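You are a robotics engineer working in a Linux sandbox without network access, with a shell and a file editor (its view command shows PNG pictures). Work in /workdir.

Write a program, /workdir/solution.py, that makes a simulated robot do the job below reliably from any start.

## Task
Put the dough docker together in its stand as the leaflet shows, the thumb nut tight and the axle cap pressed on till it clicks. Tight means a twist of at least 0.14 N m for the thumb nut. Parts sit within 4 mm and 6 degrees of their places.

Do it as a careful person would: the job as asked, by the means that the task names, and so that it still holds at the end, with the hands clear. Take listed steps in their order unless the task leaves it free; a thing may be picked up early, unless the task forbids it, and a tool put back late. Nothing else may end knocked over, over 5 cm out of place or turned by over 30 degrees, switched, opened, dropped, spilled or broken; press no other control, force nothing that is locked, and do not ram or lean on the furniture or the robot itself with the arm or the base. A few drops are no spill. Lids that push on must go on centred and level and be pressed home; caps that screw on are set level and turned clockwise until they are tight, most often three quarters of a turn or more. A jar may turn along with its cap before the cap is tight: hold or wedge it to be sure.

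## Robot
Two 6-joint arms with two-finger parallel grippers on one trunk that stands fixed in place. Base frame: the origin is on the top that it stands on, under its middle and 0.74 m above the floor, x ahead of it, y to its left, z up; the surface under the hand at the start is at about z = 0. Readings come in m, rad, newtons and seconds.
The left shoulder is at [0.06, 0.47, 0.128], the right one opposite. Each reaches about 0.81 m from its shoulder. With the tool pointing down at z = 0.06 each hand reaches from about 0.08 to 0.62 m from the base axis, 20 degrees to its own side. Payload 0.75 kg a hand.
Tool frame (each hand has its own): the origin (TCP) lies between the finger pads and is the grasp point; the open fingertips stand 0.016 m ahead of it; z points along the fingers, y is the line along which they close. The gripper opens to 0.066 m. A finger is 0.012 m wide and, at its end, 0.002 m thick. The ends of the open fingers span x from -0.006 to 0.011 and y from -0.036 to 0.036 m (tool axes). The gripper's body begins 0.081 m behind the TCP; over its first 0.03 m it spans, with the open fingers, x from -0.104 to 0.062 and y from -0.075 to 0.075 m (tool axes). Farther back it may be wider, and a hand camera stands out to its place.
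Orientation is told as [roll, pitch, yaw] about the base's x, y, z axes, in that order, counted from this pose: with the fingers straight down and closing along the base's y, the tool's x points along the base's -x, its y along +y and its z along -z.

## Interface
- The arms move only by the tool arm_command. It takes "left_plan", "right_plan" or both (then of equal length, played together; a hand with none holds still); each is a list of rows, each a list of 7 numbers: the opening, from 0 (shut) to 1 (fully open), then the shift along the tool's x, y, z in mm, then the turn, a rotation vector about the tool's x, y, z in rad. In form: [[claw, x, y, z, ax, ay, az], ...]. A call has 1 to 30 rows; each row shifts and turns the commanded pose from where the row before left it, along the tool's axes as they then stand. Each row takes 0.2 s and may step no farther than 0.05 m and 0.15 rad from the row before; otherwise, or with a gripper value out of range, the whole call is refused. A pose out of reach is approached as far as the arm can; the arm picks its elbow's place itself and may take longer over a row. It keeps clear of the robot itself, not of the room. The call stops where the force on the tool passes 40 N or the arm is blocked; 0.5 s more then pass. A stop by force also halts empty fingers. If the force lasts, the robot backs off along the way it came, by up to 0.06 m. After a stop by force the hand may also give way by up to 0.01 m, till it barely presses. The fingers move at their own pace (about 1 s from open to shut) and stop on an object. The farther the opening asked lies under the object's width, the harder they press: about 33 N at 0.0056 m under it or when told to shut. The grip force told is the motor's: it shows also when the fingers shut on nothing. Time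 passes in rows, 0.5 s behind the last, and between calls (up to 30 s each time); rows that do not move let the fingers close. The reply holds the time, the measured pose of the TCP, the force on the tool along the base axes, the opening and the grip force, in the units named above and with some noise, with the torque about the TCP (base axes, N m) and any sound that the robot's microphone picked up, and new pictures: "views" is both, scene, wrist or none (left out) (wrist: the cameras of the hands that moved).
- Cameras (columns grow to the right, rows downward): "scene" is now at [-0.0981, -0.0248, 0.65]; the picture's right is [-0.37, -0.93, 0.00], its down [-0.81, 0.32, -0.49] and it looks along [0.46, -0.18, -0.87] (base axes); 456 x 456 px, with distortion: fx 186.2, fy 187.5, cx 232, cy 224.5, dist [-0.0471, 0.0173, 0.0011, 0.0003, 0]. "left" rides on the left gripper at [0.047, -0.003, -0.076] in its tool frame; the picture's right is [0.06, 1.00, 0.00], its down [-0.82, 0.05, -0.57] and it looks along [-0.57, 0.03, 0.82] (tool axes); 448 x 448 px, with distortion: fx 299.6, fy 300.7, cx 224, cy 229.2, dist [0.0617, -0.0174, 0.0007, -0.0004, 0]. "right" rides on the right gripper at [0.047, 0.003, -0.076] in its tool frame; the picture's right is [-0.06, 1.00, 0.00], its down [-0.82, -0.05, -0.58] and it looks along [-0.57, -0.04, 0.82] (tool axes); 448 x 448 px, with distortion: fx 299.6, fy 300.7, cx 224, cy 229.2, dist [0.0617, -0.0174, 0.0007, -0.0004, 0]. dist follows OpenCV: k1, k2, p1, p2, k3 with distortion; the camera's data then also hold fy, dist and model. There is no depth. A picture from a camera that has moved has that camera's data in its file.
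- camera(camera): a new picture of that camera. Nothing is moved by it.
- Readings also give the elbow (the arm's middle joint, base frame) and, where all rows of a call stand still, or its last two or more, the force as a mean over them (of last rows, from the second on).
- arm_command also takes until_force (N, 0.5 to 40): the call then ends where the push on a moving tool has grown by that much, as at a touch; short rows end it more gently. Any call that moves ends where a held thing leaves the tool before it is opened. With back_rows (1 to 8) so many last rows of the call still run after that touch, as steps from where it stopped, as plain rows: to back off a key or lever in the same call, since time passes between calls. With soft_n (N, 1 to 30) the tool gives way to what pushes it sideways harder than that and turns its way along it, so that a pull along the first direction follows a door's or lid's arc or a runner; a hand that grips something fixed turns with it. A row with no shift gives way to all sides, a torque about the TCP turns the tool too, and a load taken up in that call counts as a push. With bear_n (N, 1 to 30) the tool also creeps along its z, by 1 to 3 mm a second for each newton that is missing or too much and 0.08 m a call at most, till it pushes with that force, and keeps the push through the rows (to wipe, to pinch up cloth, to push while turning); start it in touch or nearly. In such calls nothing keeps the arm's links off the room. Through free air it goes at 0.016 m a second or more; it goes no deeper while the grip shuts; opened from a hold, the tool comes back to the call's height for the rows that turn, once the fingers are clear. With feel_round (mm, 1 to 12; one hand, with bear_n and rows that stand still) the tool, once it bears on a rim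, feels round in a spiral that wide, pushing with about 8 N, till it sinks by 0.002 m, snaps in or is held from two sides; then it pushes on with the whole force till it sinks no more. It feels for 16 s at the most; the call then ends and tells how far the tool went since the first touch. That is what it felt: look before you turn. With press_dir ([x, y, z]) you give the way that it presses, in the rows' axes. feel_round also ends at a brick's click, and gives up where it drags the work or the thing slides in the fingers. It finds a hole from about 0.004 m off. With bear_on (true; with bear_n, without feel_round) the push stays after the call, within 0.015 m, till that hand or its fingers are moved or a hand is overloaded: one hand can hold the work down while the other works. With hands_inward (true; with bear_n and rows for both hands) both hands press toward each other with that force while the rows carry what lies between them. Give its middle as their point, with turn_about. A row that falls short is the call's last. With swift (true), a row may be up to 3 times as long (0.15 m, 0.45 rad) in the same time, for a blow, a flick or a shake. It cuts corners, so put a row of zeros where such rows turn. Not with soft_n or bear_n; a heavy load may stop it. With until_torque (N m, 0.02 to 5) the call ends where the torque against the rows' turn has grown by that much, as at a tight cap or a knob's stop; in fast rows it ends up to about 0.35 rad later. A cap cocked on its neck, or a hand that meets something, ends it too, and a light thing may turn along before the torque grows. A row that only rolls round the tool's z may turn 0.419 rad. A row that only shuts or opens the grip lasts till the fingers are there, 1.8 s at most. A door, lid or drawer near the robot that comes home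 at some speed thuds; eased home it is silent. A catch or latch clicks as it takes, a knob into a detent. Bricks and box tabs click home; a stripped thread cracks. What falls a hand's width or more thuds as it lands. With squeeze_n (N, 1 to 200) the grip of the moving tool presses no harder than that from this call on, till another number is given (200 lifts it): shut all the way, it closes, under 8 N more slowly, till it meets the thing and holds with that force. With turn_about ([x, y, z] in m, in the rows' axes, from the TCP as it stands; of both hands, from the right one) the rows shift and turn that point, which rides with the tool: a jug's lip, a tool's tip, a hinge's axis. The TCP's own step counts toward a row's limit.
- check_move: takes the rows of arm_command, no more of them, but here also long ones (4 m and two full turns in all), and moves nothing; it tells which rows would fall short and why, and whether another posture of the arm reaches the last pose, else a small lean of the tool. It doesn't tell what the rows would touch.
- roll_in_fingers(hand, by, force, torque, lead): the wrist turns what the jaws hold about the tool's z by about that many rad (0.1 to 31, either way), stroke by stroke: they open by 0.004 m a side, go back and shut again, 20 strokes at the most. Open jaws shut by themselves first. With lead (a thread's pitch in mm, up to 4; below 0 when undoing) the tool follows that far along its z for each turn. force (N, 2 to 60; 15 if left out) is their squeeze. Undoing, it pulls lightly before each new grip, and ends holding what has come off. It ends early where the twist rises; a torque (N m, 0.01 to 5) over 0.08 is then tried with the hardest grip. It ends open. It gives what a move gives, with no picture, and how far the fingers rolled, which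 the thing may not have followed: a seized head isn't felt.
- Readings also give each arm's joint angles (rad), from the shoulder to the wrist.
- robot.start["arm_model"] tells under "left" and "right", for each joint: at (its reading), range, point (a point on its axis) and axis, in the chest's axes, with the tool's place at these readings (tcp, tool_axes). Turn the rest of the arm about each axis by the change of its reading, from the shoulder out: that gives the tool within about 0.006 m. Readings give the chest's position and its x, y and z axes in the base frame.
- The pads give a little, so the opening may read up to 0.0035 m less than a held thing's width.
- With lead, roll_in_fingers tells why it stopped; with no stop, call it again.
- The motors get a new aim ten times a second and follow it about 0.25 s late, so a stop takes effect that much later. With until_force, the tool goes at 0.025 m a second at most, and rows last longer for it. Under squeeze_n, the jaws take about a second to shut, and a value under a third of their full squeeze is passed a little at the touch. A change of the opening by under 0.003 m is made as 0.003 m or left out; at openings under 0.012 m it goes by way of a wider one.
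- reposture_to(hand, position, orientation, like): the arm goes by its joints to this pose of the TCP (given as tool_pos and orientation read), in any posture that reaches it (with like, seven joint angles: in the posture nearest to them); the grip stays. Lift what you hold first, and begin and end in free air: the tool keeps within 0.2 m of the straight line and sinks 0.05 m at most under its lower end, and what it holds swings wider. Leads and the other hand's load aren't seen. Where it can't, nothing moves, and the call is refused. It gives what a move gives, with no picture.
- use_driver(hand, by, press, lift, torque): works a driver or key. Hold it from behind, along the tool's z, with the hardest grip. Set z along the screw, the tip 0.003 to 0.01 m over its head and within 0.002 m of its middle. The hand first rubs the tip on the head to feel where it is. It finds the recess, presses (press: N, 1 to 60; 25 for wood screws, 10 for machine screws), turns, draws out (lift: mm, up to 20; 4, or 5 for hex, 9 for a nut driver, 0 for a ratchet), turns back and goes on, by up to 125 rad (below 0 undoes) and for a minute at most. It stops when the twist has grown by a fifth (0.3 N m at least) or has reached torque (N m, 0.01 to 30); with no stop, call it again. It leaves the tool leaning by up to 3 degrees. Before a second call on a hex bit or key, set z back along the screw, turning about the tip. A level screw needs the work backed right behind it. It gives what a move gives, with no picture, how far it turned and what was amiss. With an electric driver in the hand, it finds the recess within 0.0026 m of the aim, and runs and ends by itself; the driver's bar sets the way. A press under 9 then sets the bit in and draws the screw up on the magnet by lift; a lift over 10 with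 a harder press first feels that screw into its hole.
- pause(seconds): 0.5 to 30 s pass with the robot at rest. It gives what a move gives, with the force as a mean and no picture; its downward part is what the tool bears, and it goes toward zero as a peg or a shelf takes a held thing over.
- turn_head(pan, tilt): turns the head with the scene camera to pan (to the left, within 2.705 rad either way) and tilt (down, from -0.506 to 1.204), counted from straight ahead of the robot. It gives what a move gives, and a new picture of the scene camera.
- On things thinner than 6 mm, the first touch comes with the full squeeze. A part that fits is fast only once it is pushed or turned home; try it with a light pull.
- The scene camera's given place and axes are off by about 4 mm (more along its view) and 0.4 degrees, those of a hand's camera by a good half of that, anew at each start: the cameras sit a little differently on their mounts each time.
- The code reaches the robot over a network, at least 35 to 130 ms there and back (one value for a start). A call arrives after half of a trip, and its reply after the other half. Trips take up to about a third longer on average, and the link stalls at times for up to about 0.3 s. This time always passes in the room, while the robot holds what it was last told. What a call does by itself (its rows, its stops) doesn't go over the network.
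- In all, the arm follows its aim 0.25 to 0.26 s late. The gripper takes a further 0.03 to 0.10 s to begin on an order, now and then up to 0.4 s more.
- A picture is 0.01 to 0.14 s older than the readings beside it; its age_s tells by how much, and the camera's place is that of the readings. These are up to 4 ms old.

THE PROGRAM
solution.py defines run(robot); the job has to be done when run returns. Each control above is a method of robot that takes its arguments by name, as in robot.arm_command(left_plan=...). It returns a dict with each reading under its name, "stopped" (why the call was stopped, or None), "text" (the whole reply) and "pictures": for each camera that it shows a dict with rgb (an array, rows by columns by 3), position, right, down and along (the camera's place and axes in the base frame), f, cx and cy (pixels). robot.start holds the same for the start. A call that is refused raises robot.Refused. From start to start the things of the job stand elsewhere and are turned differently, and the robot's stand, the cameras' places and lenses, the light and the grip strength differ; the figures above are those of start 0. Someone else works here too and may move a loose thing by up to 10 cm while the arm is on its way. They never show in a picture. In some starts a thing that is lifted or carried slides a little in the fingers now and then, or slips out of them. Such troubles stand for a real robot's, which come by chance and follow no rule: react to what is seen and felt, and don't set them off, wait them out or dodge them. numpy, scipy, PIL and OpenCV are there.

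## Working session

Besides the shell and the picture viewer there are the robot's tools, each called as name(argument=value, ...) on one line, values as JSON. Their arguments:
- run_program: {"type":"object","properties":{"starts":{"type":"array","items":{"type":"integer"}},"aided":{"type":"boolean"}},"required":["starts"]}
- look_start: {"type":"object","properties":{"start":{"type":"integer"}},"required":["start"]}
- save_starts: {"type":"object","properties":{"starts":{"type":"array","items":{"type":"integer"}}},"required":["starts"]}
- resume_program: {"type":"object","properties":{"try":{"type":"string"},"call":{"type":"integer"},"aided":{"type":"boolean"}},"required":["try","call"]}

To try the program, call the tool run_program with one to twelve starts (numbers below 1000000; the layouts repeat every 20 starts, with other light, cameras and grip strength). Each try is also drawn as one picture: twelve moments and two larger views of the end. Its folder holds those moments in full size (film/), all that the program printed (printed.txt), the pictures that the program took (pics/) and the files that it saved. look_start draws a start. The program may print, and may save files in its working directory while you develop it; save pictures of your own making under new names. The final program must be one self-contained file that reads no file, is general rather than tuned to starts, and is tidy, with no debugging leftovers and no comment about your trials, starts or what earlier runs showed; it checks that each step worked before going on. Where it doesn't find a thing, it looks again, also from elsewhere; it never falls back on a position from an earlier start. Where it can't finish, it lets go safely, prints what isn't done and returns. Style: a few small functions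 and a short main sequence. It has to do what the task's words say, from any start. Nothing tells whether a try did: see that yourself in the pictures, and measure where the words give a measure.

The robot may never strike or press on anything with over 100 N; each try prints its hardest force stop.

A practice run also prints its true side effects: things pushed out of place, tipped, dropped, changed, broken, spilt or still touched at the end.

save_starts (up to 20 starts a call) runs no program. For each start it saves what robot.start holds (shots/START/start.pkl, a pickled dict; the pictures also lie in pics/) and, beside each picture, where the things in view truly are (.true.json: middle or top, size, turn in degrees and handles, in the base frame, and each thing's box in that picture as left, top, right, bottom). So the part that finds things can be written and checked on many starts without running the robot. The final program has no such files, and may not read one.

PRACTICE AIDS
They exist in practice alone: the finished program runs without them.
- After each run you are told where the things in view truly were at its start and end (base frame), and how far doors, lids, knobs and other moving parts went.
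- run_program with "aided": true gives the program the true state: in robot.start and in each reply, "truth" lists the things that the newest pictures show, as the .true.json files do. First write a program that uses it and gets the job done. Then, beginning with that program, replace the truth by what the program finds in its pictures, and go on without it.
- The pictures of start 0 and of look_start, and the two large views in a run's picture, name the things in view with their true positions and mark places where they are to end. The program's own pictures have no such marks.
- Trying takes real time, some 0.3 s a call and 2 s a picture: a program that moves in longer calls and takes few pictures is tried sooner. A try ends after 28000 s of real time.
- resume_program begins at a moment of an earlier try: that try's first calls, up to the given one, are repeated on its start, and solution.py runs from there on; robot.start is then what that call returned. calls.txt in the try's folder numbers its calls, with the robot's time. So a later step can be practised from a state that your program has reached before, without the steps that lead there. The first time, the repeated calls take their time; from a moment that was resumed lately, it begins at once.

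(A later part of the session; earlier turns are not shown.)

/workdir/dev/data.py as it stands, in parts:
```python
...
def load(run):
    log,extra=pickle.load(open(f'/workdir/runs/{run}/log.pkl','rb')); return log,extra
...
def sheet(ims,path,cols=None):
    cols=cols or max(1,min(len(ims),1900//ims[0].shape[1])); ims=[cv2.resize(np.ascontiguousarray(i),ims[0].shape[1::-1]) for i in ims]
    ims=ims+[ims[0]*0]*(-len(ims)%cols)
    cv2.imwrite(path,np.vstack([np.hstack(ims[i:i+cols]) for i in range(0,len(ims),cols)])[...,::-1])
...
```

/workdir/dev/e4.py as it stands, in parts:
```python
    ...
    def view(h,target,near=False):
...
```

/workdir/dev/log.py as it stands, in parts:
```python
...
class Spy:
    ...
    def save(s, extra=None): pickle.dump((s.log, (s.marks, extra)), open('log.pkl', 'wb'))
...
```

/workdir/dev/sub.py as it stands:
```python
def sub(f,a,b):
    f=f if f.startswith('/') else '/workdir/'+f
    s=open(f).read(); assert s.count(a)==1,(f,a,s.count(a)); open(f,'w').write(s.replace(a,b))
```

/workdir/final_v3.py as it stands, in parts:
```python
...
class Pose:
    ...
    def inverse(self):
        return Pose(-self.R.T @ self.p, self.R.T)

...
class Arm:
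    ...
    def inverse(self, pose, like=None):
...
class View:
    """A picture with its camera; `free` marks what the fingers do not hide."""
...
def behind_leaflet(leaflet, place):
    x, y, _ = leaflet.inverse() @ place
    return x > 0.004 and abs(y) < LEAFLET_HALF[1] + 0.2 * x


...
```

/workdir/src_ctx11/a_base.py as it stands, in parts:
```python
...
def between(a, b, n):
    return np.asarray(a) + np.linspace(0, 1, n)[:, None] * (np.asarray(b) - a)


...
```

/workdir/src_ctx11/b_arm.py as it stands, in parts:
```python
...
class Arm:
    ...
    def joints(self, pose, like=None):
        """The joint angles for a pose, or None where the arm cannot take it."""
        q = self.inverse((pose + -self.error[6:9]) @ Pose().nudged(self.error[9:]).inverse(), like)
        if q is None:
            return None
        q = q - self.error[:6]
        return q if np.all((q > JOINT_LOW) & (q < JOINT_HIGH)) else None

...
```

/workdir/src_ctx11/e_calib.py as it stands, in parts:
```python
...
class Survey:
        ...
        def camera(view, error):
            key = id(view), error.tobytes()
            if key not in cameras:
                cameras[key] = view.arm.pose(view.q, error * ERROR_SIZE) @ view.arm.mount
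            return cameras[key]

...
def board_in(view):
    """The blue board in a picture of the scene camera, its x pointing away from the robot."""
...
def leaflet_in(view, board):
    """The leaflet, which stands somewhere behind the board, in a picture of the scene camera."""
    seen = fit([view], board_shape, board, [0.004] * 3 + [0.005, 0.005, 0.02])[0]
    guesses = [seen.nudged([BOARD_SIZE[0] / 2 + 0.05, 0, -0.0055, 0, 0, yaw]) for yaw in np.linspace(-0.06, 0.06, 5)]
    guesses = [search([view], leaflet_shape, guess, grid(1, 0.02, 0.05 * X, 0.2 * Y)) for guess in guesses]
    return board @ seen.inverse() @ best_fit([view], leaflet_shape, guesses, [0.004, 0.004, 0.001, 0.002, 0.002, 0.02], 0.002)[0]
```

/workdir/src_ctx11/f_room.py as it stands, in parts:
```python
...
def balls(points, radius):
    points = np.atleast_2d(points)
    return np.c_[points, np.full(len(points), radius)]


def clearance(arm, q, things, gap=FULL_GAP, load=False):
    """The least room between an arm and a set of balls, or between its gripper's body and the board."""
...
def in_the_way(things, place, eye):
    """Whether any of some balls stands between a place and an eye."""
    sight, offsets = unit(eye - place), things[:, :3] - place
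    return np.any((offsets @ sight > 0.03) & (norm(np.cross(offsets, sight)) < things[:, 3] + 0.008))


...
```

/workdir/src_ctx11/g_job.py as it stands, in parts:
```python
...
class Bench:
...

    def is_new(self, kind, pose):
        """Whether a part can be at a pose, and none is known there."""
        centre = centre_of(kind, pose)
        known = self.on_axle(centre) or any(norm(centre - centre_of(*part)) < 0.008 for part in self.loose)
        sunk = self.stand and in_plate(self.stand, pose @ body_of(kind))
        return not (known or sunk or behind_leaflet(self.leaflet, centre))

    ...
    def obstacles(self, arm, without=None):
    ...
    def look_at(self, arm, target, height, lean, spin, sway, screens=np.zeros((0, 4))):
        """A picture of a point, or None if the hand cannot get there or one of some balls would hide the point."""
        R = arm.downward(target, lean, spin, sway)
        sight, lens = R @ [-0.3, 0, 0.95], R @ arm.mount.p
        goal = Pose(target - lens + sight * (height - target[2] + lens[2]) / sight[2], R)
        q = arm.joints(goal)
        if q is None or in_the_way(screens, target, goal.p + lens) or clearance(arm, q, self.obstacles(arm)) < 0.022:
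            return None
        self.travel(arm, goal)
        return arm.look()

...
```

```bash
cd /workdir && cat src/i_hands.py; grep -n "def spots" -A22 src/d_parts.py
```

```text
# ---------------------------------------------------------------- taking parts and setting them down

HOLD = {'disc': (0.003, 0, 0.01), 'spacer': (0.003, 0, 0.01), 'wheel': (0.0002, 0, 0.0065), 'nut': (0.002, 0, 0.0125), 'cap': (0.003, 0, 0.013)}
RING_LEAN = 0.48  # the hand's camera then looks straight down through the hole
FOUR_PINS = 0.053  # the gap is less than this unless each finger bears on two pins of a wheel
LEANS = (0.0, 0.25, RING_LEAN, 0.8)  # a part that is held so can be brought onto the axle, if the arm reaches


def leaning(yaw, lean=0.0):
    """Axes of a tool that points down and toward a heading, its camera uppermost."""
    return turn(yaw * Z) @ turn((np.pi - lean) * Y) @ turn(np.pi * Z)


def fingertips(gap):
    return np.array([[x, side * (gap / 2 + 0.002), z] for x, z in ((-0.002, 0.0168), (0.009, 0.0174)) for side in (1, -1)])


def above_ground(bench, points):
    return np.min(points[:, 2] - BOARD_TOP * on_board(bench.board, points, 0.005))


def strain(q):
    """How awkward a posture is: near the joints' ends, stretched or with a straight wrist."""
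    margins = np.r_[q - JOINT_LOW, JOINT_HIGH - q + [0, 0, 0.25, 0, 0, 0], q[2] - 0.4, abs(q[4]) - 0.2]
    return np.sum(np.clip(0.5 - margins, 0, None) ** 2) + 0.02 * q[3] ** 2


def best_way(bench, arm, options, gap, without=None):
    """Of some lists of poses, each with a cost, the one that the arm goes through best (or None) with its whole cost."""
    things, best = bench.obstacles(arm, without), (np.inf, None)
    for cost, poses in sorted(options, key=lambda option: option[0]):
        q = arm.joints(poses[0]) if cost < best[0] else None
        path = None if q is None else arm.chain(q, poses[1:], 0.03)
        if path is not None and np.all(([q] + path < JOINT_HIGH - 0.04) & ([q] + path > JOINT_LOW + 0.04)):
            room = min(clearance(arm, q, things, gap) for q in [q] + path)
            cost += max(strain(q) for q in [q] + path) + 0.02 * norm(q - arm.q) + 30 * max(0.025 - room, 0) + 200 * max(0.008 - room, 0)
            best = (cost, poses) if room > 0.002 and cost < best[0] else best
    return best


def opening(kind):
    return 0.065 if kind == 'wheel' else 2 * RADIUS[kind] + 0.012


def on_peg(kind, pose):
    return pose.R[2, 2] > 0.99 and abs(pose.p[2] - HEIGHT[kind] - PEG_SEAT) < 0.003


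def grasps(bench, arm, kind, pose):
    """The ways to come down on a part and take it by its rim, each with a cost."""
    centre, hold = centre_of(kind, pose), np.array(HOLD[kind])
    axes = pose.R if kind == 'wheel' else swing(Z, pose.R[:, 2]) @ turn(heading(pose.R[:, 2]) * Z)
    yaws = np.arange(0, 2 * np.pi - 0.01, np.pi / (5 if kind == 'wheel' else 10))
    for yaw, lean in product(yaws, LEANS + tuple(np.arange(0.95, 6.1, 0.15))):
        R = axes @ leaning(yaw, lean)
        cost = 0.8 * abs(lean - RING_LEAN * on_peg(kind, pose)) if lean in arm.leans else 3 + abs(wrap(lean))
        for aside in (0, 0.003, -0.003)[:3 if kind == 'cap' else 1]:
            if R[2, 2] < -0.6 and abs(R[2, 1]) < 0.3:
                tool = Pose(centre, R) @ Pose(aside * X - hold)
                tool = tool + max(0.0015 - above_ground(bench, tool @ fingertips(opening(kind))), 0) * Z
                if (tool.inverse() @ centre)[2] < 0.0155:
                    yield cost + 2 * abs(R[2, 1]) + 170 * abs(aside), [tool + 0.05 * Z, tool]


def best_grasp(bench, kind, pose, slant=0 * Z):
    """The cost, the arm and the way of the best grasp of a part, with the tool turned out of true by a slant."""
    ways, askew = [], Pose(centre_of(kind, pose) + HEIGHT[kind] / 2 * Z)
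    for arm in bench.arms:
        options = list(grasps(bench, arm, kind, turned_about(centre_of(kind, pose), slant, pose)))
        if kind == 'cap':  # it is about as tall as wide, so that at need it can be taken askew
            options += [(cost + 7, poses) for cost, poses in grasps(bench, arm, kind, askew)]
        cost, way = best_way(bench, arm, options, opening(kind), pose)
        ways.append((cost + 5 * norm(pose.p - arm.shoulder), arm, way))
    return min(ways, key=lambda option: option[0])


def measure_load(arm, views):
    """Finds how the part lies in the fingers, where it may have slid or tipped. Gives its axis in the tool's axes."""
    kind, held = arm.load
    views, shape = [view.in_hand() for view in views], {'cap': close_cap, 'nut': close_nut}.get(kind) or close_ring(kind)
    spin, centre = 0.05 * (kind == 'wheel'), centre_of(kind, held)
    near = fit(views, shape, held, [0.001, 0.001, 0.0005, 0.015, 0.015, spin], (4, 2, 1.5, 1))
    guesses = [turned_about(centre, angle * Y, held) for angle in np.linspace(-1.05, 1.05, 15)]
    far = max((refit(views, shape, guess, [0.0015] * 3 + [0.06, 0.06, spin], (8, 4, 2, 1.5, 1), 6) for guess in guesses), key=lambda result: result[1])
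    arm.load = kind, (far if far[1] > near[1] + (0.2 if kind == 'spacer' else 0.12) else near)[0]
    print('  load', desc(held.inverse() @ arm.load[1]), 'share %.2f %.2f' % (near[1], far[1]))  # dbg
    measure_load.last = near, far  # dbg
    return arm.load[1].R[:, 2]


def choose(bench, kind):
    """The pose of a part to take, with the arm and the way: first one that is off its peg, then the one nearest the axle."""
    poses = [pose for other, pose in bench.loose if other == kind]
    poses.sort(key=lambda pose: on_peg(kind, pose) + norm(pose.p - bench.frame.p))
    for slant, pose in product(sorted(grid(0.3, 0.1), key=norm), poses):
        _, arm, way = best_grasp(bench, kind, pose, slant)
        if way:
            return pose, arm, way
    bench.forget(pose)
    bench.snags = []
    raise Failed(f'there is no room to take the {kind}')


def pick(bench, kind):
    """Takes a part that lies about. Gives the arm that holds it."""
    (pose, arm, way), gap = choose(bench, kind), opening(kind)
    arm.grip(gap)
    bench.travel(arm, way[0])
    view = arm.look()
    bench.forget(pose)
    seen, share, _ = fit([view], solid(kind), pose, [0.001, 0.001, 0.0005, 0, 0, 0])
    print(' pick', kind, arm.name, 'lean %.2f' % np.arccos(-way[1].R[:, 2] @ pose.R[:, 2] * .9999), 'seen %.2f colour %.2f' % (share, coloured([view], kind, seen)), ((seen.p - pose.p) * 1000).round(1))  # dbg
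    if share + 0.3 * coloured([view], kind, seen) < 0.55 or norm(seen.p - pose.p) > 0.003:
        raise Failed(f'the {kind} is not where it was')
    goal = way[1] + (seen.p - pose.p) * [1, 1, 0]
    hold = goal.inverse() @ centre_of(kind, seen)
    arm.ease(goal + 0.012 * Z, hold, -0.008 * Z)
    arm.creep(goal, hold, arm.way)
    if arm.pose().p[2] > goal.p[2] + 0.0015:
        arm.creep(goal, hold, arm.way)
    print('  off', ((arm.pose() @ hold - goal @ hold) * 1000).round(1))  # dbg
    if arm.pose().p[2] < goal.p[2] + 0.004:
        arm.grip(0)
    least = FOUR_PINS if kind == 'wheel' and bench.round < 2 else 1.6 * RADIUS[kind]
    most = gap - (0.005 if kind == 'cap' else 0.009)
    print('  gap', arm.gap)  # dbg
    if not least < arm.gap < most:
        bench.snags += list(arm.pose() @ fingertips(arm.gap)) * (arm.gap > most)
        raise Failed(f'the fingers have missed the {kind}')
    held = arm.pose().inverse() @ seen
    arm.load = kind, held + -centre_of(kind, held)[1] * Y
    arm.move(arm.pose() + 0.012 * Z, 0.004)
    arm.move(arm.pose() + 0.04 * Z)
    return arm


def free_spots(bench, things):
    """A few places on the board with room round them."""
    def room(spot):
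        return np.min(norm((things[:, :3] - spot)[:, :2]) - things[:, 3] + np.maximum(things[:, 2] - 0.06, 0) / 2)

    found = []
    for spot in sorted(bench.board @ (grid(1, 0.2, 0.08 * X, 0.24 * Y) + 0.04 * X), key=room, reverse=True):
        if not found or room(spot) > 0.04 and min(norm(spot - other) for other in found) > 0.07:
            found.append(spot)
    return found[:5]


def settings(bench, arm, spot):
    """The ways to set the held part down on a spot, on an end or (the cap alone) on its side, each with a cost."""
    kind, held = arm.load
    body = held @ np.vstack([rim(PIN_REACH if kind == 'wheel' else RADIUS[kind], z, 24)[:, :3] for z in (0, -HEIGHT[kind])])
    leans = np.arange(-0.9, 0.7, 0.02)
    tilts = np.arccos(np.clip([leaning(0, lean)[2] @ held.R[:, 2] for lean in leans], -1, 1))
    for rest, yaw in product([0, np.pi] + [np.pi / 2] * (kind == 'cap'), np.arange(12) * np.pi / 6):
        miss = np.abs(tilts - rest)
        tool = Pose(spot, leaning(yaw, leans[np.argmin(miss)])) @ Pose(-centre_of(kind, held))
        tool = tool + (0.0008 - above_ground(bench, tool @ np.vstack([body, fingertips(arm.gap)]))) * Z
        if miss.min() < (0.8 if kind == 'cap' else 0.95):
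            yield 3 * miss.min() + 10 * max(miss.min() - 0.3, 0) + np.sin(rest), [tool + 0.04 * Z, tool]


def put_down(bench, arm):
    """Sets the held part on the board so that it can be taken again as well as may be."""
    (kind, held), least, way = arm.load, np.inf, None
    options = [best_way(bench, arm, [option], arm.gap + 0.012)
               for spot in free_spots(bench, bench.obstacles(arm)) for option in settings(bench, arm, spot)]
    for cost, poses in sorted(options, key=lambda option: option[0])[:40]:
        cost += min(best_grasp(bench, kind, poses[1] @ held)[0], 20) if poses else 0
        least, way = (cost, poses) if cost < least else (least, way)
    if not way:
        raise Failed(f'there is no room to set the {kind} down')
    print(' put down', kind, desc(way[1] @ held))  # dbg
    bench.travel(arm, way[0])
    arm.ease(way[1] + 0.008 * Z, held.p, -0.008 * Z)
    arm.creep(way[1], held.p, arm.way)
    arm.release()
    arm.move(arm.pose() + 0.04 * Z, 0.01)
    bench.last_seen = way[1].p
34:def spots(view, kind, height, middle, reach):
35-    """Places where a patch of this kind's colour and size stands out, the clearest first."""
36-    points, colours, shown = from_above(view, height, middle, reach + 0.04)
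37-    like, distance = likeness(kind, colours) * shown, norm(grid(0.04, 0.002)).reshape(41, 41)
38-    outer = (PIN_REACH if kind == 'wheel' else RADIUS[kind]) + 0.003
39-
40-    def mean(low, high):
41-        kernel = np.float32((distance >= low) & (distance <= high))
42-        part = cv2.filter2D(np.float32(shown), -1, kernel / kernel.sum())
43-        return cv2.filter2D(like, -1, kernel / kernel.sum()) / np.maximum(part, 0.6)
44-
45-    score = mean(0 if kind == 'cap' else HOLE + 0.001, RADIUS[kind]) - mean(outer, outer + 0.007)
46-    peaks = (score > 0.35) & (score == cv2.dilate(score, np.ones((13, 13)))) & shown
47-    peaks &= np.abs(points - middle)[..., :2].max(-1) < reach
48-    return points[peaks][np.argsort(-score[peaks])]
49-
50-
51-def ring(kind):
52-    """The shape of a ring, with the origin in the middle of its top."""
53-    tint = ANY if kind == 'spacer' else -X
54-    return lambda eye: np.vstack([rim(RADIUS[kind], 0, 40, tint), rim(HOLE, 0, 20, [0.8, 0.4, 0])])
55-
56-
```

```bash
cd /workdir && grep -n "LEAFLET" src/*.py | head -20; grep -n "def leaflet_in" -B22 -A22 src/d_parts.py; ls runs/048_start183; ls runs/048_start183/pics | grep scene; cat runs/048_start183/pics/$(ls runs/048_start183/pics | grep scene | grep json | head -1)
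```

```text
src/e_calib.py:108:LEAFLET_HALF, LEAFLET_RISE = 0.21 * Y, np.array([0.142, 0, 0.265])
src/e_calib.py:112:    corners = [LEAFLET_HALF, -LEAFLET_HALF, LEAFLET_RISE - LEAFLET_HALF, LEAFLET_RISE + LEAFLET_HALF, LEAFLET_HALF]
src/f_room.py:51:    return x > 0.004 and abs(y) < LEAFLET_HALF[1] + 0.2 * x
src/f_room.py:61:    lines = [(share * LEAFLET_RISE, min(0.07 * share, 0.012)) for share in np.linspace(0, 1, 22) ** 1.3]
src/f_room.py:62:    return np.vstack([balls(leaflet @ between(line - LEAFLET_HALF, line + LEAFLET_HALF, 28 if size > 0.01 else 56), size)
calls.txt
film
film.png
pics
printed.txt
solution.py
000_scene.json
000_scene.png
003_scene.json
003_scene.png
{"position": [-0.0929, -0.0133, 0.6517], "right": [-0.1938, -0.981, 0.0], "down": [-0.8411, 0.1662, -0.5147], "along": [0.505, -0.0998, -0.8574], "f": 240.7, "cx": 232.0, "cy": 224.5, "fy": 242.4, "dist": [-0.0471, 0.0173, 0.0011, 0.0003, 0], "model": "radial", "age_s": 0.104}
```

```bash
cd /workdir; ls shots | head -50 | tr '\n' ' '; ls shots | wc -l
```

```text
0 1 10 1000 1001 1002 1003 1004 1005 1006 1007 1008 1009 1010 1011 1012 1013 1014 1015 1016 1017 1018 1019 1020 1021 1022 1023 1024 1025 1026 1027 1028 1029 1030 1031 1032 1033 1034 1035 1036 1037 1038 1039 1040 1041 1042 1043 1044 1045 1046 220
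```

```bash
cd /workdir; sed -n 104,121p src/e_calib.py; cat > tmp/l183.py <<'E'
import sys; sys.path.insert(0,'/workdir/dev')
from data import *
import json
from PIL import Image
def pic(p):
    d=json.load(open(p[:-4]+'.json')); d['rgb']=np.array(Image.open(p).convert('RGB')); return d
v=View(pic('runs/048_start183/pics/003_scene.png'))
b=board_in(v); l=leaflet_in(v,b)
print(b.p,l.p,l.R[:,0])
for c in ([.595,-.331,.009],[.516,-.367,.009]):
    print(l.inverse()@np.array(c), behind_leaflet(l,np.array(c)))
ims=[np.array(Image.open('runs/048_start183/pics/'+n).convert('RGB')) for n in ('003_scene.png','810_right.png','812_right.png','815_right.png','821_right.png','823_right.png','882_right.png','884_right.png')]
sheet(ims,'tmp/l183.png',4)
E
python3 tmp/l183.py
```

```text
# The leaflet leans back from its foot, which lies along its y through its origin.
LEAFLET_HALF, LEAFLET_RISE = 0.21 * Y, np.array([0.142, 0, 0.265])


def leaflet_shape(eye):
    corners = [LEAFLET_HALF, -LEAFLET_HALF, LEAFLET_RISE - LEAFLET_HALF, LEAFLET_RISE + LEAFLET_HALF, LEAFLET_HALF]
    return np.vstack([edge(a, b, 24, DARKER) for a, b in zip(corners, corners[1:])])


def leaflet_in(view, board):
    """The leaflet, which stands somewhere behind the board, in a picture of the scene camera."""
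    seen = fit([view], board_shape, board, [0.004] * 3 + [0.005, 0.005, 0.02])[0]
    guesses = [seen.nudged([BOARD_SIZE[0] / 2 + 0.05, 0, -0.0055, 0, 0, yaw]) for yaw in np.linspace(-0.06, 0.06, 5)]
    guesses = [search([view], leaflet_shape, guess, grid(1, 0.02, 0.05 * X, 0.2 * Y)) for guess in guesses]
    return board @ seen.inverse() @ best_fit([view], leaflet_shape, guesses, [0.004, 0.004, 0.001, 0.002, 0.002, 0.02], 0.002)[0]
[ 0.3048 -0.0997  0.012 ] [ 0.4831 -0.1047  0.0073] [1.     0.0076 0.    ]
[ 0.1102 -0.2271  0.0017] True
[ 0.0309 -0.2625  0.0017] False
```

View /workdir/tmp/l183.png

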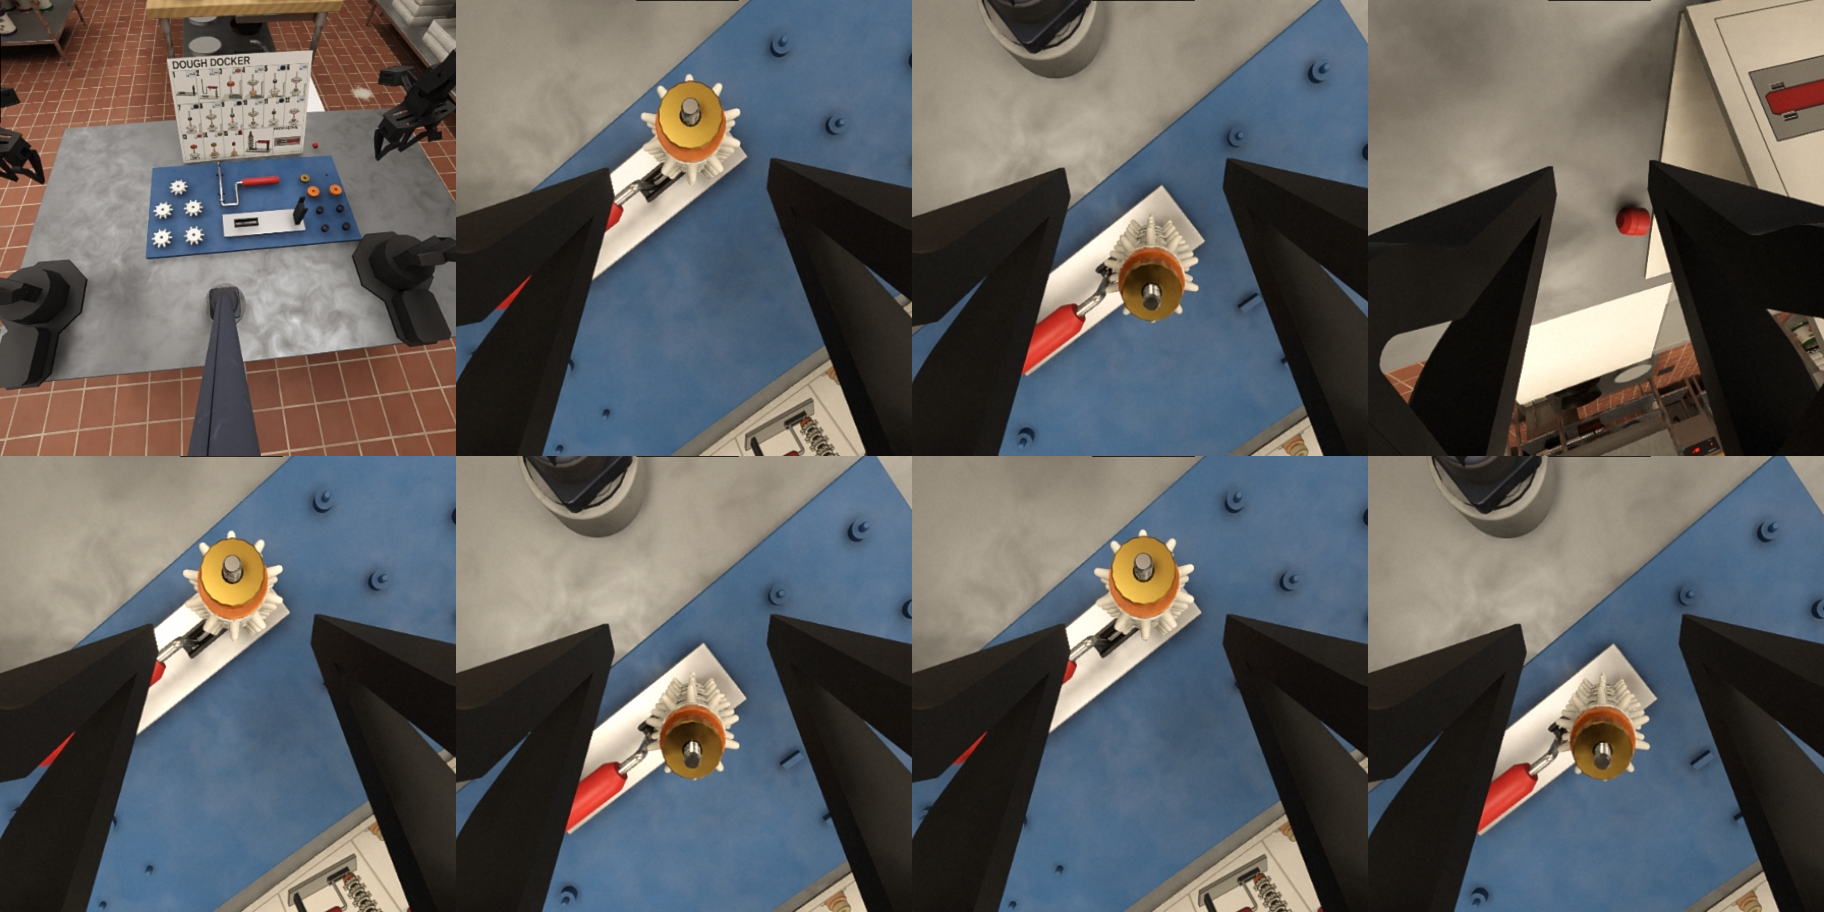

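```bash
cd /workdir && cat dev/sub.py; cat dev/mk.sh; grep -n "behind_leaflet" src/*.py; grep -n "def fetch" -B2 -A32 src/j_axle.py src/i_hands.py | cut -d- -f3- | cut -c1-170; grep -n "def without" -A14 src/c_view.py; python3 - <<'E'
from PIL import Image
im=Image.open('/workdir/runs/048_start183/pics/815_right.png').crop((200,0,448,330)).resize((992,1320),Image.BICUBIC); im.save('/workdir/tmp/z.png')
E
```

```text
def sub(f,a,b):
    f=f if f.startswith('/') else '/workdir/'+f
    s=open(f).read(); assert s.count(a)==1,(f,a,s.count(a)); open(f,'w').write(s.replace(a,b))
#!/bin/bash
# mk.sh [extra files]: builds solution.py and dev/S.py
cd /workdir; cat src/*.py > dev/S.py; cat src/*.py "$@" > solution.py; python3 -c "import ast;ast.parse(open('solution.py').read())" && wc -l solution.py
src/f_room.py:49:def behind_leaflet(leaflet, place):
src/g_job.py:56:        return not (known or sunk or behind_leaflet(self.leaflet, centre))
src/g_job.py:231:                if not behind_leaflet(self.leaflet, spot):


src/j_axle.py:73:def fetch(bench, kind):
    """Finds and takes a part, setting it down and taking it anew till it is held well. Gives the arm and the part's spin."""
    holds = {lean: Pose(HOLD[kind]) @ Pose(R=leaning(0, lean).T) @ Pose(HEIGHT[kind] / 2 * Z) for lean in LEANS}
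    for arm in bench.arms:
        arm.leans = [lean for lean, held in holds.items() if way_on(bench, arm, kind, held, 0.006)]
    for _ in range(5):
        bench.find_parts(ORDER[len(bench.stack):] if bench.round < 4 else [kind])  # one part may hide another
        arm = pick(bench, kind)
        axis = arm.load[1].R[:, 2]
        if -0.1 < np.arctan2(axis[0], -axis[2]) < 0.9 and abs(axis[1]) < 0.15:
            measure_load(arm, [arm.look()])
            spin = way_on(bench, arm, *arm.load)
            if spin:
                return arm, spin
        put_down(bench, arm)
    raise Failed(f'the {kind} cannot be taken in a good way')


def thread(bench, arm, spin):
    """Brings the hole of the held part onto the tip of the axle. Gives the hole's mouth in the tool's axes."""
    def at(height):
        return Pose((TIP + HEIGHT[kind] + height) * Z) @ spin @ arm.load[1].inverse()

    def mouth():
        return arm.load[1] @ (-HEIGHT[kind] * Z)

    def inside():
        return TIP - (bench.frame.inverse() @ arm.pose() @ mouth())[2]

    kind = arm.load[0]
    for _ in range(5):
        axis = measure_load(arm, sight_axle(bench, arm, at(0.012), arm.load[1].p))
        arm.ease(bench.frame @ at(0.002), mouth(), -0.008 * Z)
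44:    def without(self, things):
45-        """The same picture, with what some balls cover marked as hidden."""
46-        view, depths = copy(self), (things[:, :3] - self.camera.p) @ self.camera.R[:, 2]
47-        view.free = self.free.copy()
48-        for pixel, radius, depth in zip(self.project(things[:, :3]), things[:, 3], depths):
49-            if depth > 0.05 and np.abs(pixel).max() < 999:
50-                cv2.circle(view.free, (round(pixel[0]), round(pixel[1])), round(self.lens[0, 0] * radius / depth), 0, -1)
51-        return view
52-
53-    def project(self, points, camera=None):
54-        camera = camera or self.camera
55-        local = (points - camera.p) @ camera.R
56-        x, y = (local[..., i] / np.maximum(local[..., 2], 1e-3) for i in (0, 1))
57-        k1, k2, p1, p2, k3 = self.dist
58-        r2 = np.minimum(x * x + y * y, 3)
```

View /workdir/tmp/z.png

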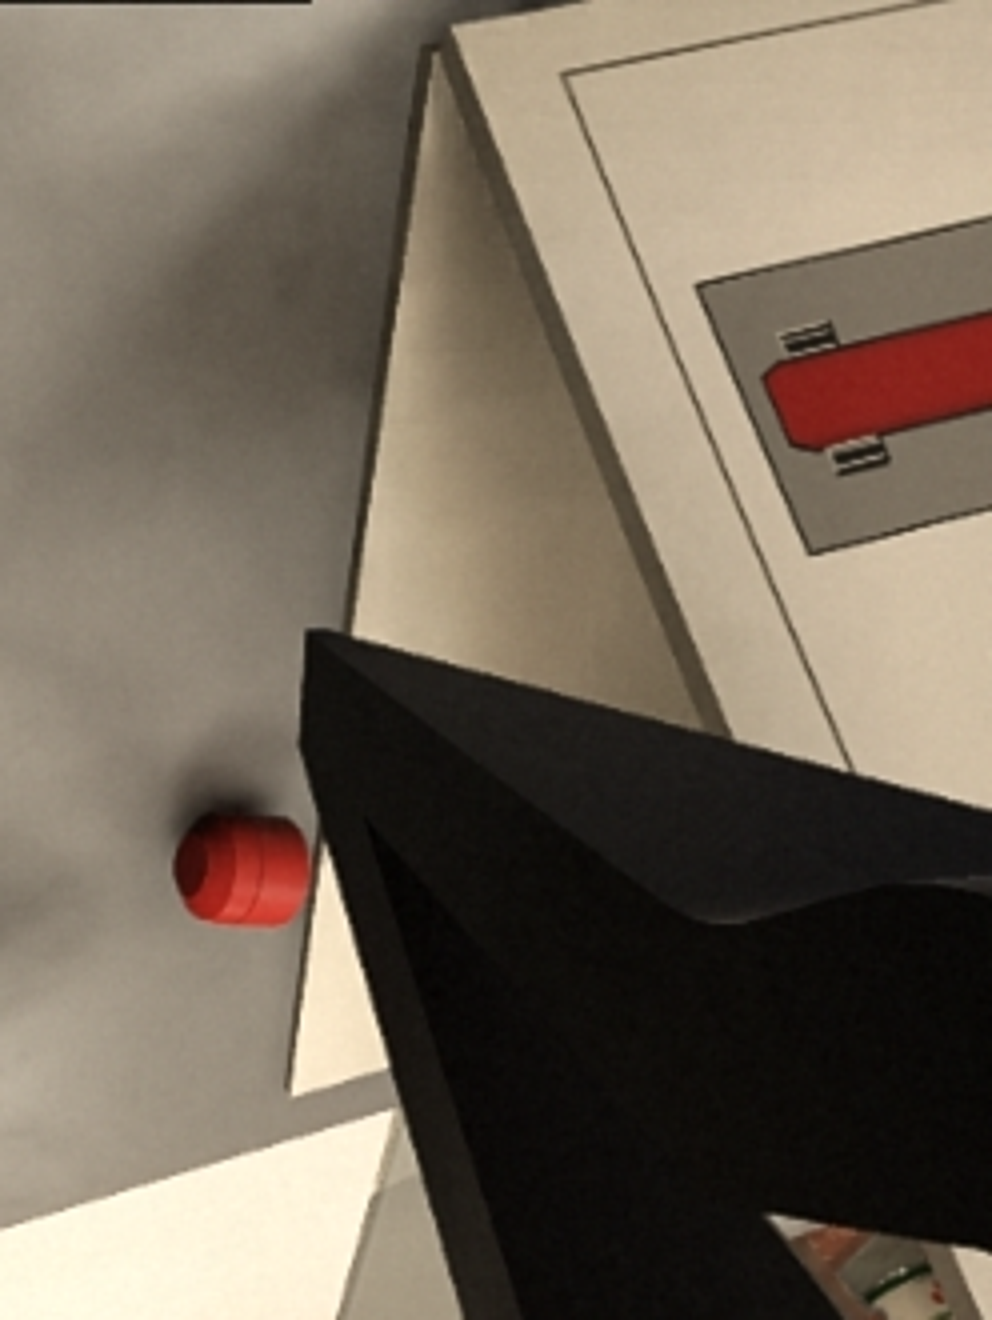

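```bash
cd /workdir && python3 - <<'E'
import sys; sys.path.insert(0,'dev')
from sub import sub
sub('src/f_room.py','''def behind_leaflet(leaflet, place):
    x, y, _ = leaflet.inverse() @ place
    return x > 0.004 and abs(y) < LEAFLET_HALF[1] + 0.2 * x
''','''def under_leaflet(leaflet, points):
    """Whether any of some points lies on the leaflet's face or under it."""
    x, y, z = (leaflet.inverse() @ np.atleast_2d(points)).T
    face = np.maximum(z * LEAFLET_RISE[0] / LEAFLET_RISE[2] - 0.008, 0.004)
    return np.any((face < x) & (x < LEAFLET_FOOT[0]) & (np.abs(y) < LEAFLET_HALF[1] + 0.002) & (z < LEAFLET_RISE[2]))
''')
sub('src/f_room.py','''    return np.vstack([balls(leaflet @ between(line - LEAFLET_HALF, line + LEAFLET_HALF, 28 if size > 0.01 else 56), size)
                      for line, size in lines])
''','''    face = [balls(leaflet @ between(line - LEAFLET_HALF, line + LEAFLET_HALF, 28 if size > 0.01 else 56), size) for line, size in lines]
    foot = [balls(leaflet @ (between(0 * X, LEAFLET_FOOT, 25) + end - 0.005 * Z), 0.001) for end in (LEAFLET_HALF, -LEAFLET_HALF)]
    return np.vstack(face + foot)
''')
sub('src/e_calib.py','''# The leaflet leans back from its foot, which lies along its y through its origin.
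LEAFLET_HALF, LEAFLET_RISE = 0.21 * Y, np.array([0.142, 0, 0.265])
''','''# The leaflet leans back over a flat foot from its lower edge, which lies along its y through its origin.
LEAFLET_HALF, LEAFLET_RISE, LEAFLET_FOOT = 0.21 * Y, np.array([0.142, 0, 0.265]), 0.15 * X
''')
sub('src/g_job.py','behind_leaflet(self.leaflet, centre))','under_leaflet(self.leaflet, centre))')
sub('src/g_job.py','if not behind_leaflet(self.leaflet, spot):','if not self.behind_leaflet(spot, view.camera.p):')
sub('src/g_job.py','''    def is_new(self, kind, pose):''','''    def behind_leaflet(self, place, eye):
        return under_leaflet(self.leaflet, between(place, eye, 100))

    def is_new(self, kind, pose):''')
sub('src/g_job.py','''        """A picture of a point, or None if the hand cannot get there or one of some balls would hide the point."""''','''        """A picture of a point, or None if the hand cannot get there or the leaflet or one of some balls would hide the point."""''')
sub('src/g_job.py','''        q = arm.joints(goal)
        if q is None or in_the_way(screens, target, goal.p + lens) or clearance(arm, q, self.obstacles(arm)) < 0.022:
''','''        q, hidden = arm.joints(goal), in_the_way(screens, target, goal.p + lens) or self.behind_leaflet(target, goal.p + lens)
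        if q is None or hidden or clearance(arm, q, self.obstacles(arm)) < 0.022:
''')
E
dev/mk.sh; grep -n "def between" -A3 src/a_base.py; sed -n 1,72p src/j_axle.py; python3 - <<'E'
import glob,json
for s in range(20):
    f=glob.glob(f'/workdir/shots/{s}/pics/*scene*.true.json')[0]
    T=json.load(open(f)); T=T if isinstance(T,list) else T.get('things',T)
    print(s,[(t['name'][-3:],t.get('centre') or t.get('middle')) for t in T if t['name'] in('axle cap','thumb nut','docker drying board')])
E
```

```text
1920 solution.py
61:def between(a, b, n):
62-    return np.asarray(a) + np.linspace(0, 1, n)[:, None] * (np.asarray(b) - a)
63-
64-


# ---------------------------------------------------------------- putting parts on the axle

PITCH, THREAD_LENGTH, CAP_DEPTH = 0.00125, 0.008, 0.010
TIGHT, FIRM = 0.28, 0.23  # twists as read, with about 0.05 N m of friction in them
FINGERTIPS = np.array([0.0034, 0, 0.017])


def place_of(kinds):
    """The height on the axle at which the top of the last of some parts belongs."""
    return TIP + HEIGHT['cap'] - CAP_DEPTH if kinds[-1] == 'cap' else stack_top(kinds)


def note_tip(bench, tip):
    """Notes how the frame leans in its stand."""
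    seat = bench.stand @ SEAT
    bench.frame = Pose(tip, swing(Z, unit(tip - seat.p)) @ seat.R) @ Pose(-TIP * Z)


def stations(arm, tool, hider, attempt=0):
    """A pose to come in by, and two on both sides of a tool's pose from which its camera sees past a point of the tool."""
    sight, across = tool.R @ (hider - arm.mount.p), tool.R @ [1, (0, 0.2, -0.2)[attempt], 0]
    shadow, aside = sight * [1, 1, 0] * 0.025 / -sight[2], (0.042 + 0.007 * attempt) * unit(across * [1, 1, 0])
    return [tool + (0.003 * attempt * Z - shadow + shift) for shift in (0.018 * Z - aside, -aside, aside)]


def sight_axle(bench, arm, station, hider, new=None):
    """Finds the axle, which may have a new part on it, from both sides of a pose on the frame. Gives the pictures."""
    tops = [(bench.stack[-1], place_of(bench.stack))] if bench.stack else []
    if new:
        tops += [(new, place_of(bench.stack + [new]) + more) for more in (0, THREAD_LENGTH / 2, THREAD_LENGTH)[:3 if new == 'nut' else 1]]
    for attempt in range(3):
        tool, views = bench.frame @ station, []
        entry, *sides = stations(arm, tool, hider, attempt)
        if norm(arm.pose().p - tool.p) > 0.06 or norm(turn_of(arm.pose().R.T @ tool.R)) > 0.3 or attempt:
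            bench.travel(arm, entry)
        for side in sides:
            arm.move(side, 0.015)
            views.append(arm.look())
        tip, clear = tip_in(views, bench.stand @ SEAT, tops)
        if 'cap' in (new, *bench.stack):
            capped = tip_in(views, bench.stand @ SEAT, [('cap', place_of(ORDER))], False)
            tip, clear = capped if coloured(views, 'cap', Pose(capped[0] + 0.007 * Z)) > 0.5 else (tip, clear)
        print('  tip', ((tip - bench.stand @ SEAT @ (TIP * Z)) * 1000).round(1), round(clear, 2))  # dbg
        if clear > (0.36 if norm(bench.frame @ (TIP * Z) - tip) < 0.002 else 0.47):
            note_tip(bench, tip)
            return views
        if attempt == 1:
            bench.go(arm, arm.rest())
            watch_stand(bench, bench.other(arm))
            bench.frame = bench.stand @ SEAT
    raise Failed('the axle is not to be seen')


def slide_depth(bench, kind):
    """How far the hand takes a part down the axle."""
    room = TIP - stack_top(bench.stack)
    return {'nut': room - THREAD_LENGTH, 'cap': CAP_DEPTH}.get(kind) or min(0.066 + HEIGHT[kind], room - 0.005)


def way_on(bench, arm, kind, held, margin=0.0):
    """The axes, in those of the frame, with which a part that is held so is best put on; None if the arm cannot do it."""
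    options = []
    for yaw in np.arange(10) * np.pi / 5:
        over, down = (bench.frame @ Pose((TIP + HEIGHT[kind] + height) * Z, turn(yaw * Z)) @ held.inverse()
                      for height in (0.012 + margin, -slide_depth(bench, kind)))
        options.append((0, stations(arm, over, held.p) + [over, down]))
    way = best_way(bench, arm, options, opening(kind), bench.frame)[1]
    return way and Pose(R=(bench.frame.inverse() @ way[-1] @ held).R)


0 [('nut', [0.453, -0.254, 0.019]), ('cap', [0.453, -0.367, 0.021])]
1 [('nut', [0.383, -0.234, 0.019]), ('cap', [0.391, -0.313, 0.021])]
2 [('nut', [0.323, -0.2, 0.019]), ('cap', [0.401, -0.296, 0.021]), ('ard', [0.255, -0.05, 0.014])]
3 [('nut', [0.365, -0.288, 0.019]), ('cap', [0.516, -0.367, 0.009]), ('ard', [0.305, -0.1, 0.014])]
4 [('nut', [0.451, -0.277, 0.019]), ('cap', [0.44, -0.375, 0.021]), ('ard', [0.305, -0.1, 0.014])]
5 [('nut', [0.353, -0.243, 0.019]), ('cap', [0.306, -0.355, 0.021])]
6 [('nut', [0.335, -0.184, 0.019]), ('cap', [0.445, -0.267, 0.01])]
7 [('nut', [0.406, -0.195, 0.019]), ('cap', [0.373, -0.338, 0.021])]
8 [('nut', [0.322, -0.231, 0.019]), ('cap', [0.365, -0.414, 0.009]), ('ard', [0.255, -0.05, 0.014])]
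9 [('nut', [0.394, -0.265, 0.019]), ('cap', [0.349, -0.395, 0.009])]
10 [('nut', [0.338, -0.266, 0.019]), ('cap', [0.44, -0.216, 0.01])]
11 [('nut', [0.34, -0.193, 0.019]), ('cap', [0.38, -0.358, 0.021])]
12 [('nut', [0.369, -0.22, 0.019]), ('cap', [0.416, -0.327, 0.021]), ('ard', [0.305, -0.05, 0.014])]
13 [('nut', [0.239, -0.188, 0.019]), ('cap', [0.303, -0.297, 0.021]), ('ard', [0.255, -0.05, 0.014])]
14 [('nut', [0.394, -0.234, 0.019]), ('cap', [0.325, -0.429, 0.009]), ('ard', [0.305, -0.1, 0.014])]
15 [('nut', [0.265, -0.194, 0.019]), ('cap', [0.344, -0.358, 0.021])]
16 [('nut', [0.318, -0.2, 0.019]), ('cap', [0.346, -0.348, 0.021]), ('ard', [0.255, -0.05, 0.014])]
17 [('nut', [0.399, -0.185, 0.019]), ('cap', [0.37, -0.335, 0.021]), ('ard', [0.255, -0.05, 0.014])]
18 [('nut', [0.406, -0.268, 0.019]), ('cap', [0.372, -0.317, 0.021])]
19 [('nut', [0.398, -0.26, 0.019]), ('cap', [0.209, -0.357, 0.021]), ('ard', [0.255, -0.05, 0.014])]
```

```bash
cd /workdir && cat src/b_arm.py | sed -n 1,186p | grep -nE "def |self\.(q|leans|load|gap|claw) ?[,=]" | head -50; grep -n "def on_board" -A4 src/*.py; grep -n "def centre_of" -A3 src/*.py; grep -n "^SEAT" src/*.py; nproc
```

```text
17:    def __init__(self, robot, name):
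23:        self.claw, self.opened = 1.0, FULL_GAP  # the opening asked, and the gap from which the fingers last shut
24:        self.load = None  # what is held: its kind and its pose in the tool's axes
25:        self.leans = []  # the leans of the tool with which it can put the next part on
32:    def read(self, reply):
34:        self.gap = reply[self.name + '_finger_gap']
39:        self.q = rough if fine is None else fine
42:    def links(self, q):
52:    def inverse(self, pose, like=None):
65:    def pose(self, q=None, error=None):
69:    def joints(self, pose, like=None):
77:    def downward(self, place, lean=0.0, spin=0.0, sway=0.0):
81:    def command(self, q, way):
88:    def send(self, rows, **options):
95:                self.load = None if lost else self.load
101:    def follow(self, path, way=None, rest=1, **options):
103:        rows, last, at = [], self.q, self.command(self.q, self.way)
114:    def rest(self):
117:    def arc(self, start, end, pace=1.0):
121:    def chain(self, q, poses, step=0.02):
133:    def line(self, goal, step=0.02):
134:        path = self.chain(self.q, [goal], step)
139:    def move(self, goal, step=0.02, **options):
142:    def creep(self, goal, point, way):
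150:        return self.follow(list(between(self.q, self.q + step, int(norm(step) / 0.02) + 2)[1:]), way, 2)
152:    def ease(self, goal, point, onward):
154:        path = self.chain(self.q, [goal + -onward, goal], 1)
163:    def press(self, point, force):
167:        if not self.follow(list(between(self.q, aim, 14)[1:]), rest=3, until_force=40)['stopped']:
169:            reached, self.q = self.q, aim
172:    def slacken(self):
176:    def grip(self, gap, **options):
177:        self.claw, self.opened = float(np.clip(gap / FULL_GAP, 0, 1)), gap or self.opened
180:    def release(self):
181:        self.load = None
184:    def look(self):
src/e_calib.py:82:def on_board(board, place, margin=0.0):
src/e_calib.py-83-    return np.all(np.abs(board.inverse() @ place)[..., :2] < BOARD_SIZE / 2 + margin, -1)
src/e_calib.py-84-
src/e_calib.py-85-
src/e_calib.py-86-def board_shape(eye):
src/d_parts.py:115:def centre_of(kind, pose):
src/d_parts.py-116-    return pose @ (-HEIGHT[kind] / 2 * Z)
src/d_parts.py-117-
src/d_parts.py-118-
src/d_parts.py:193:SEAT = Pose([0, 0.075, WIRE])
2
```

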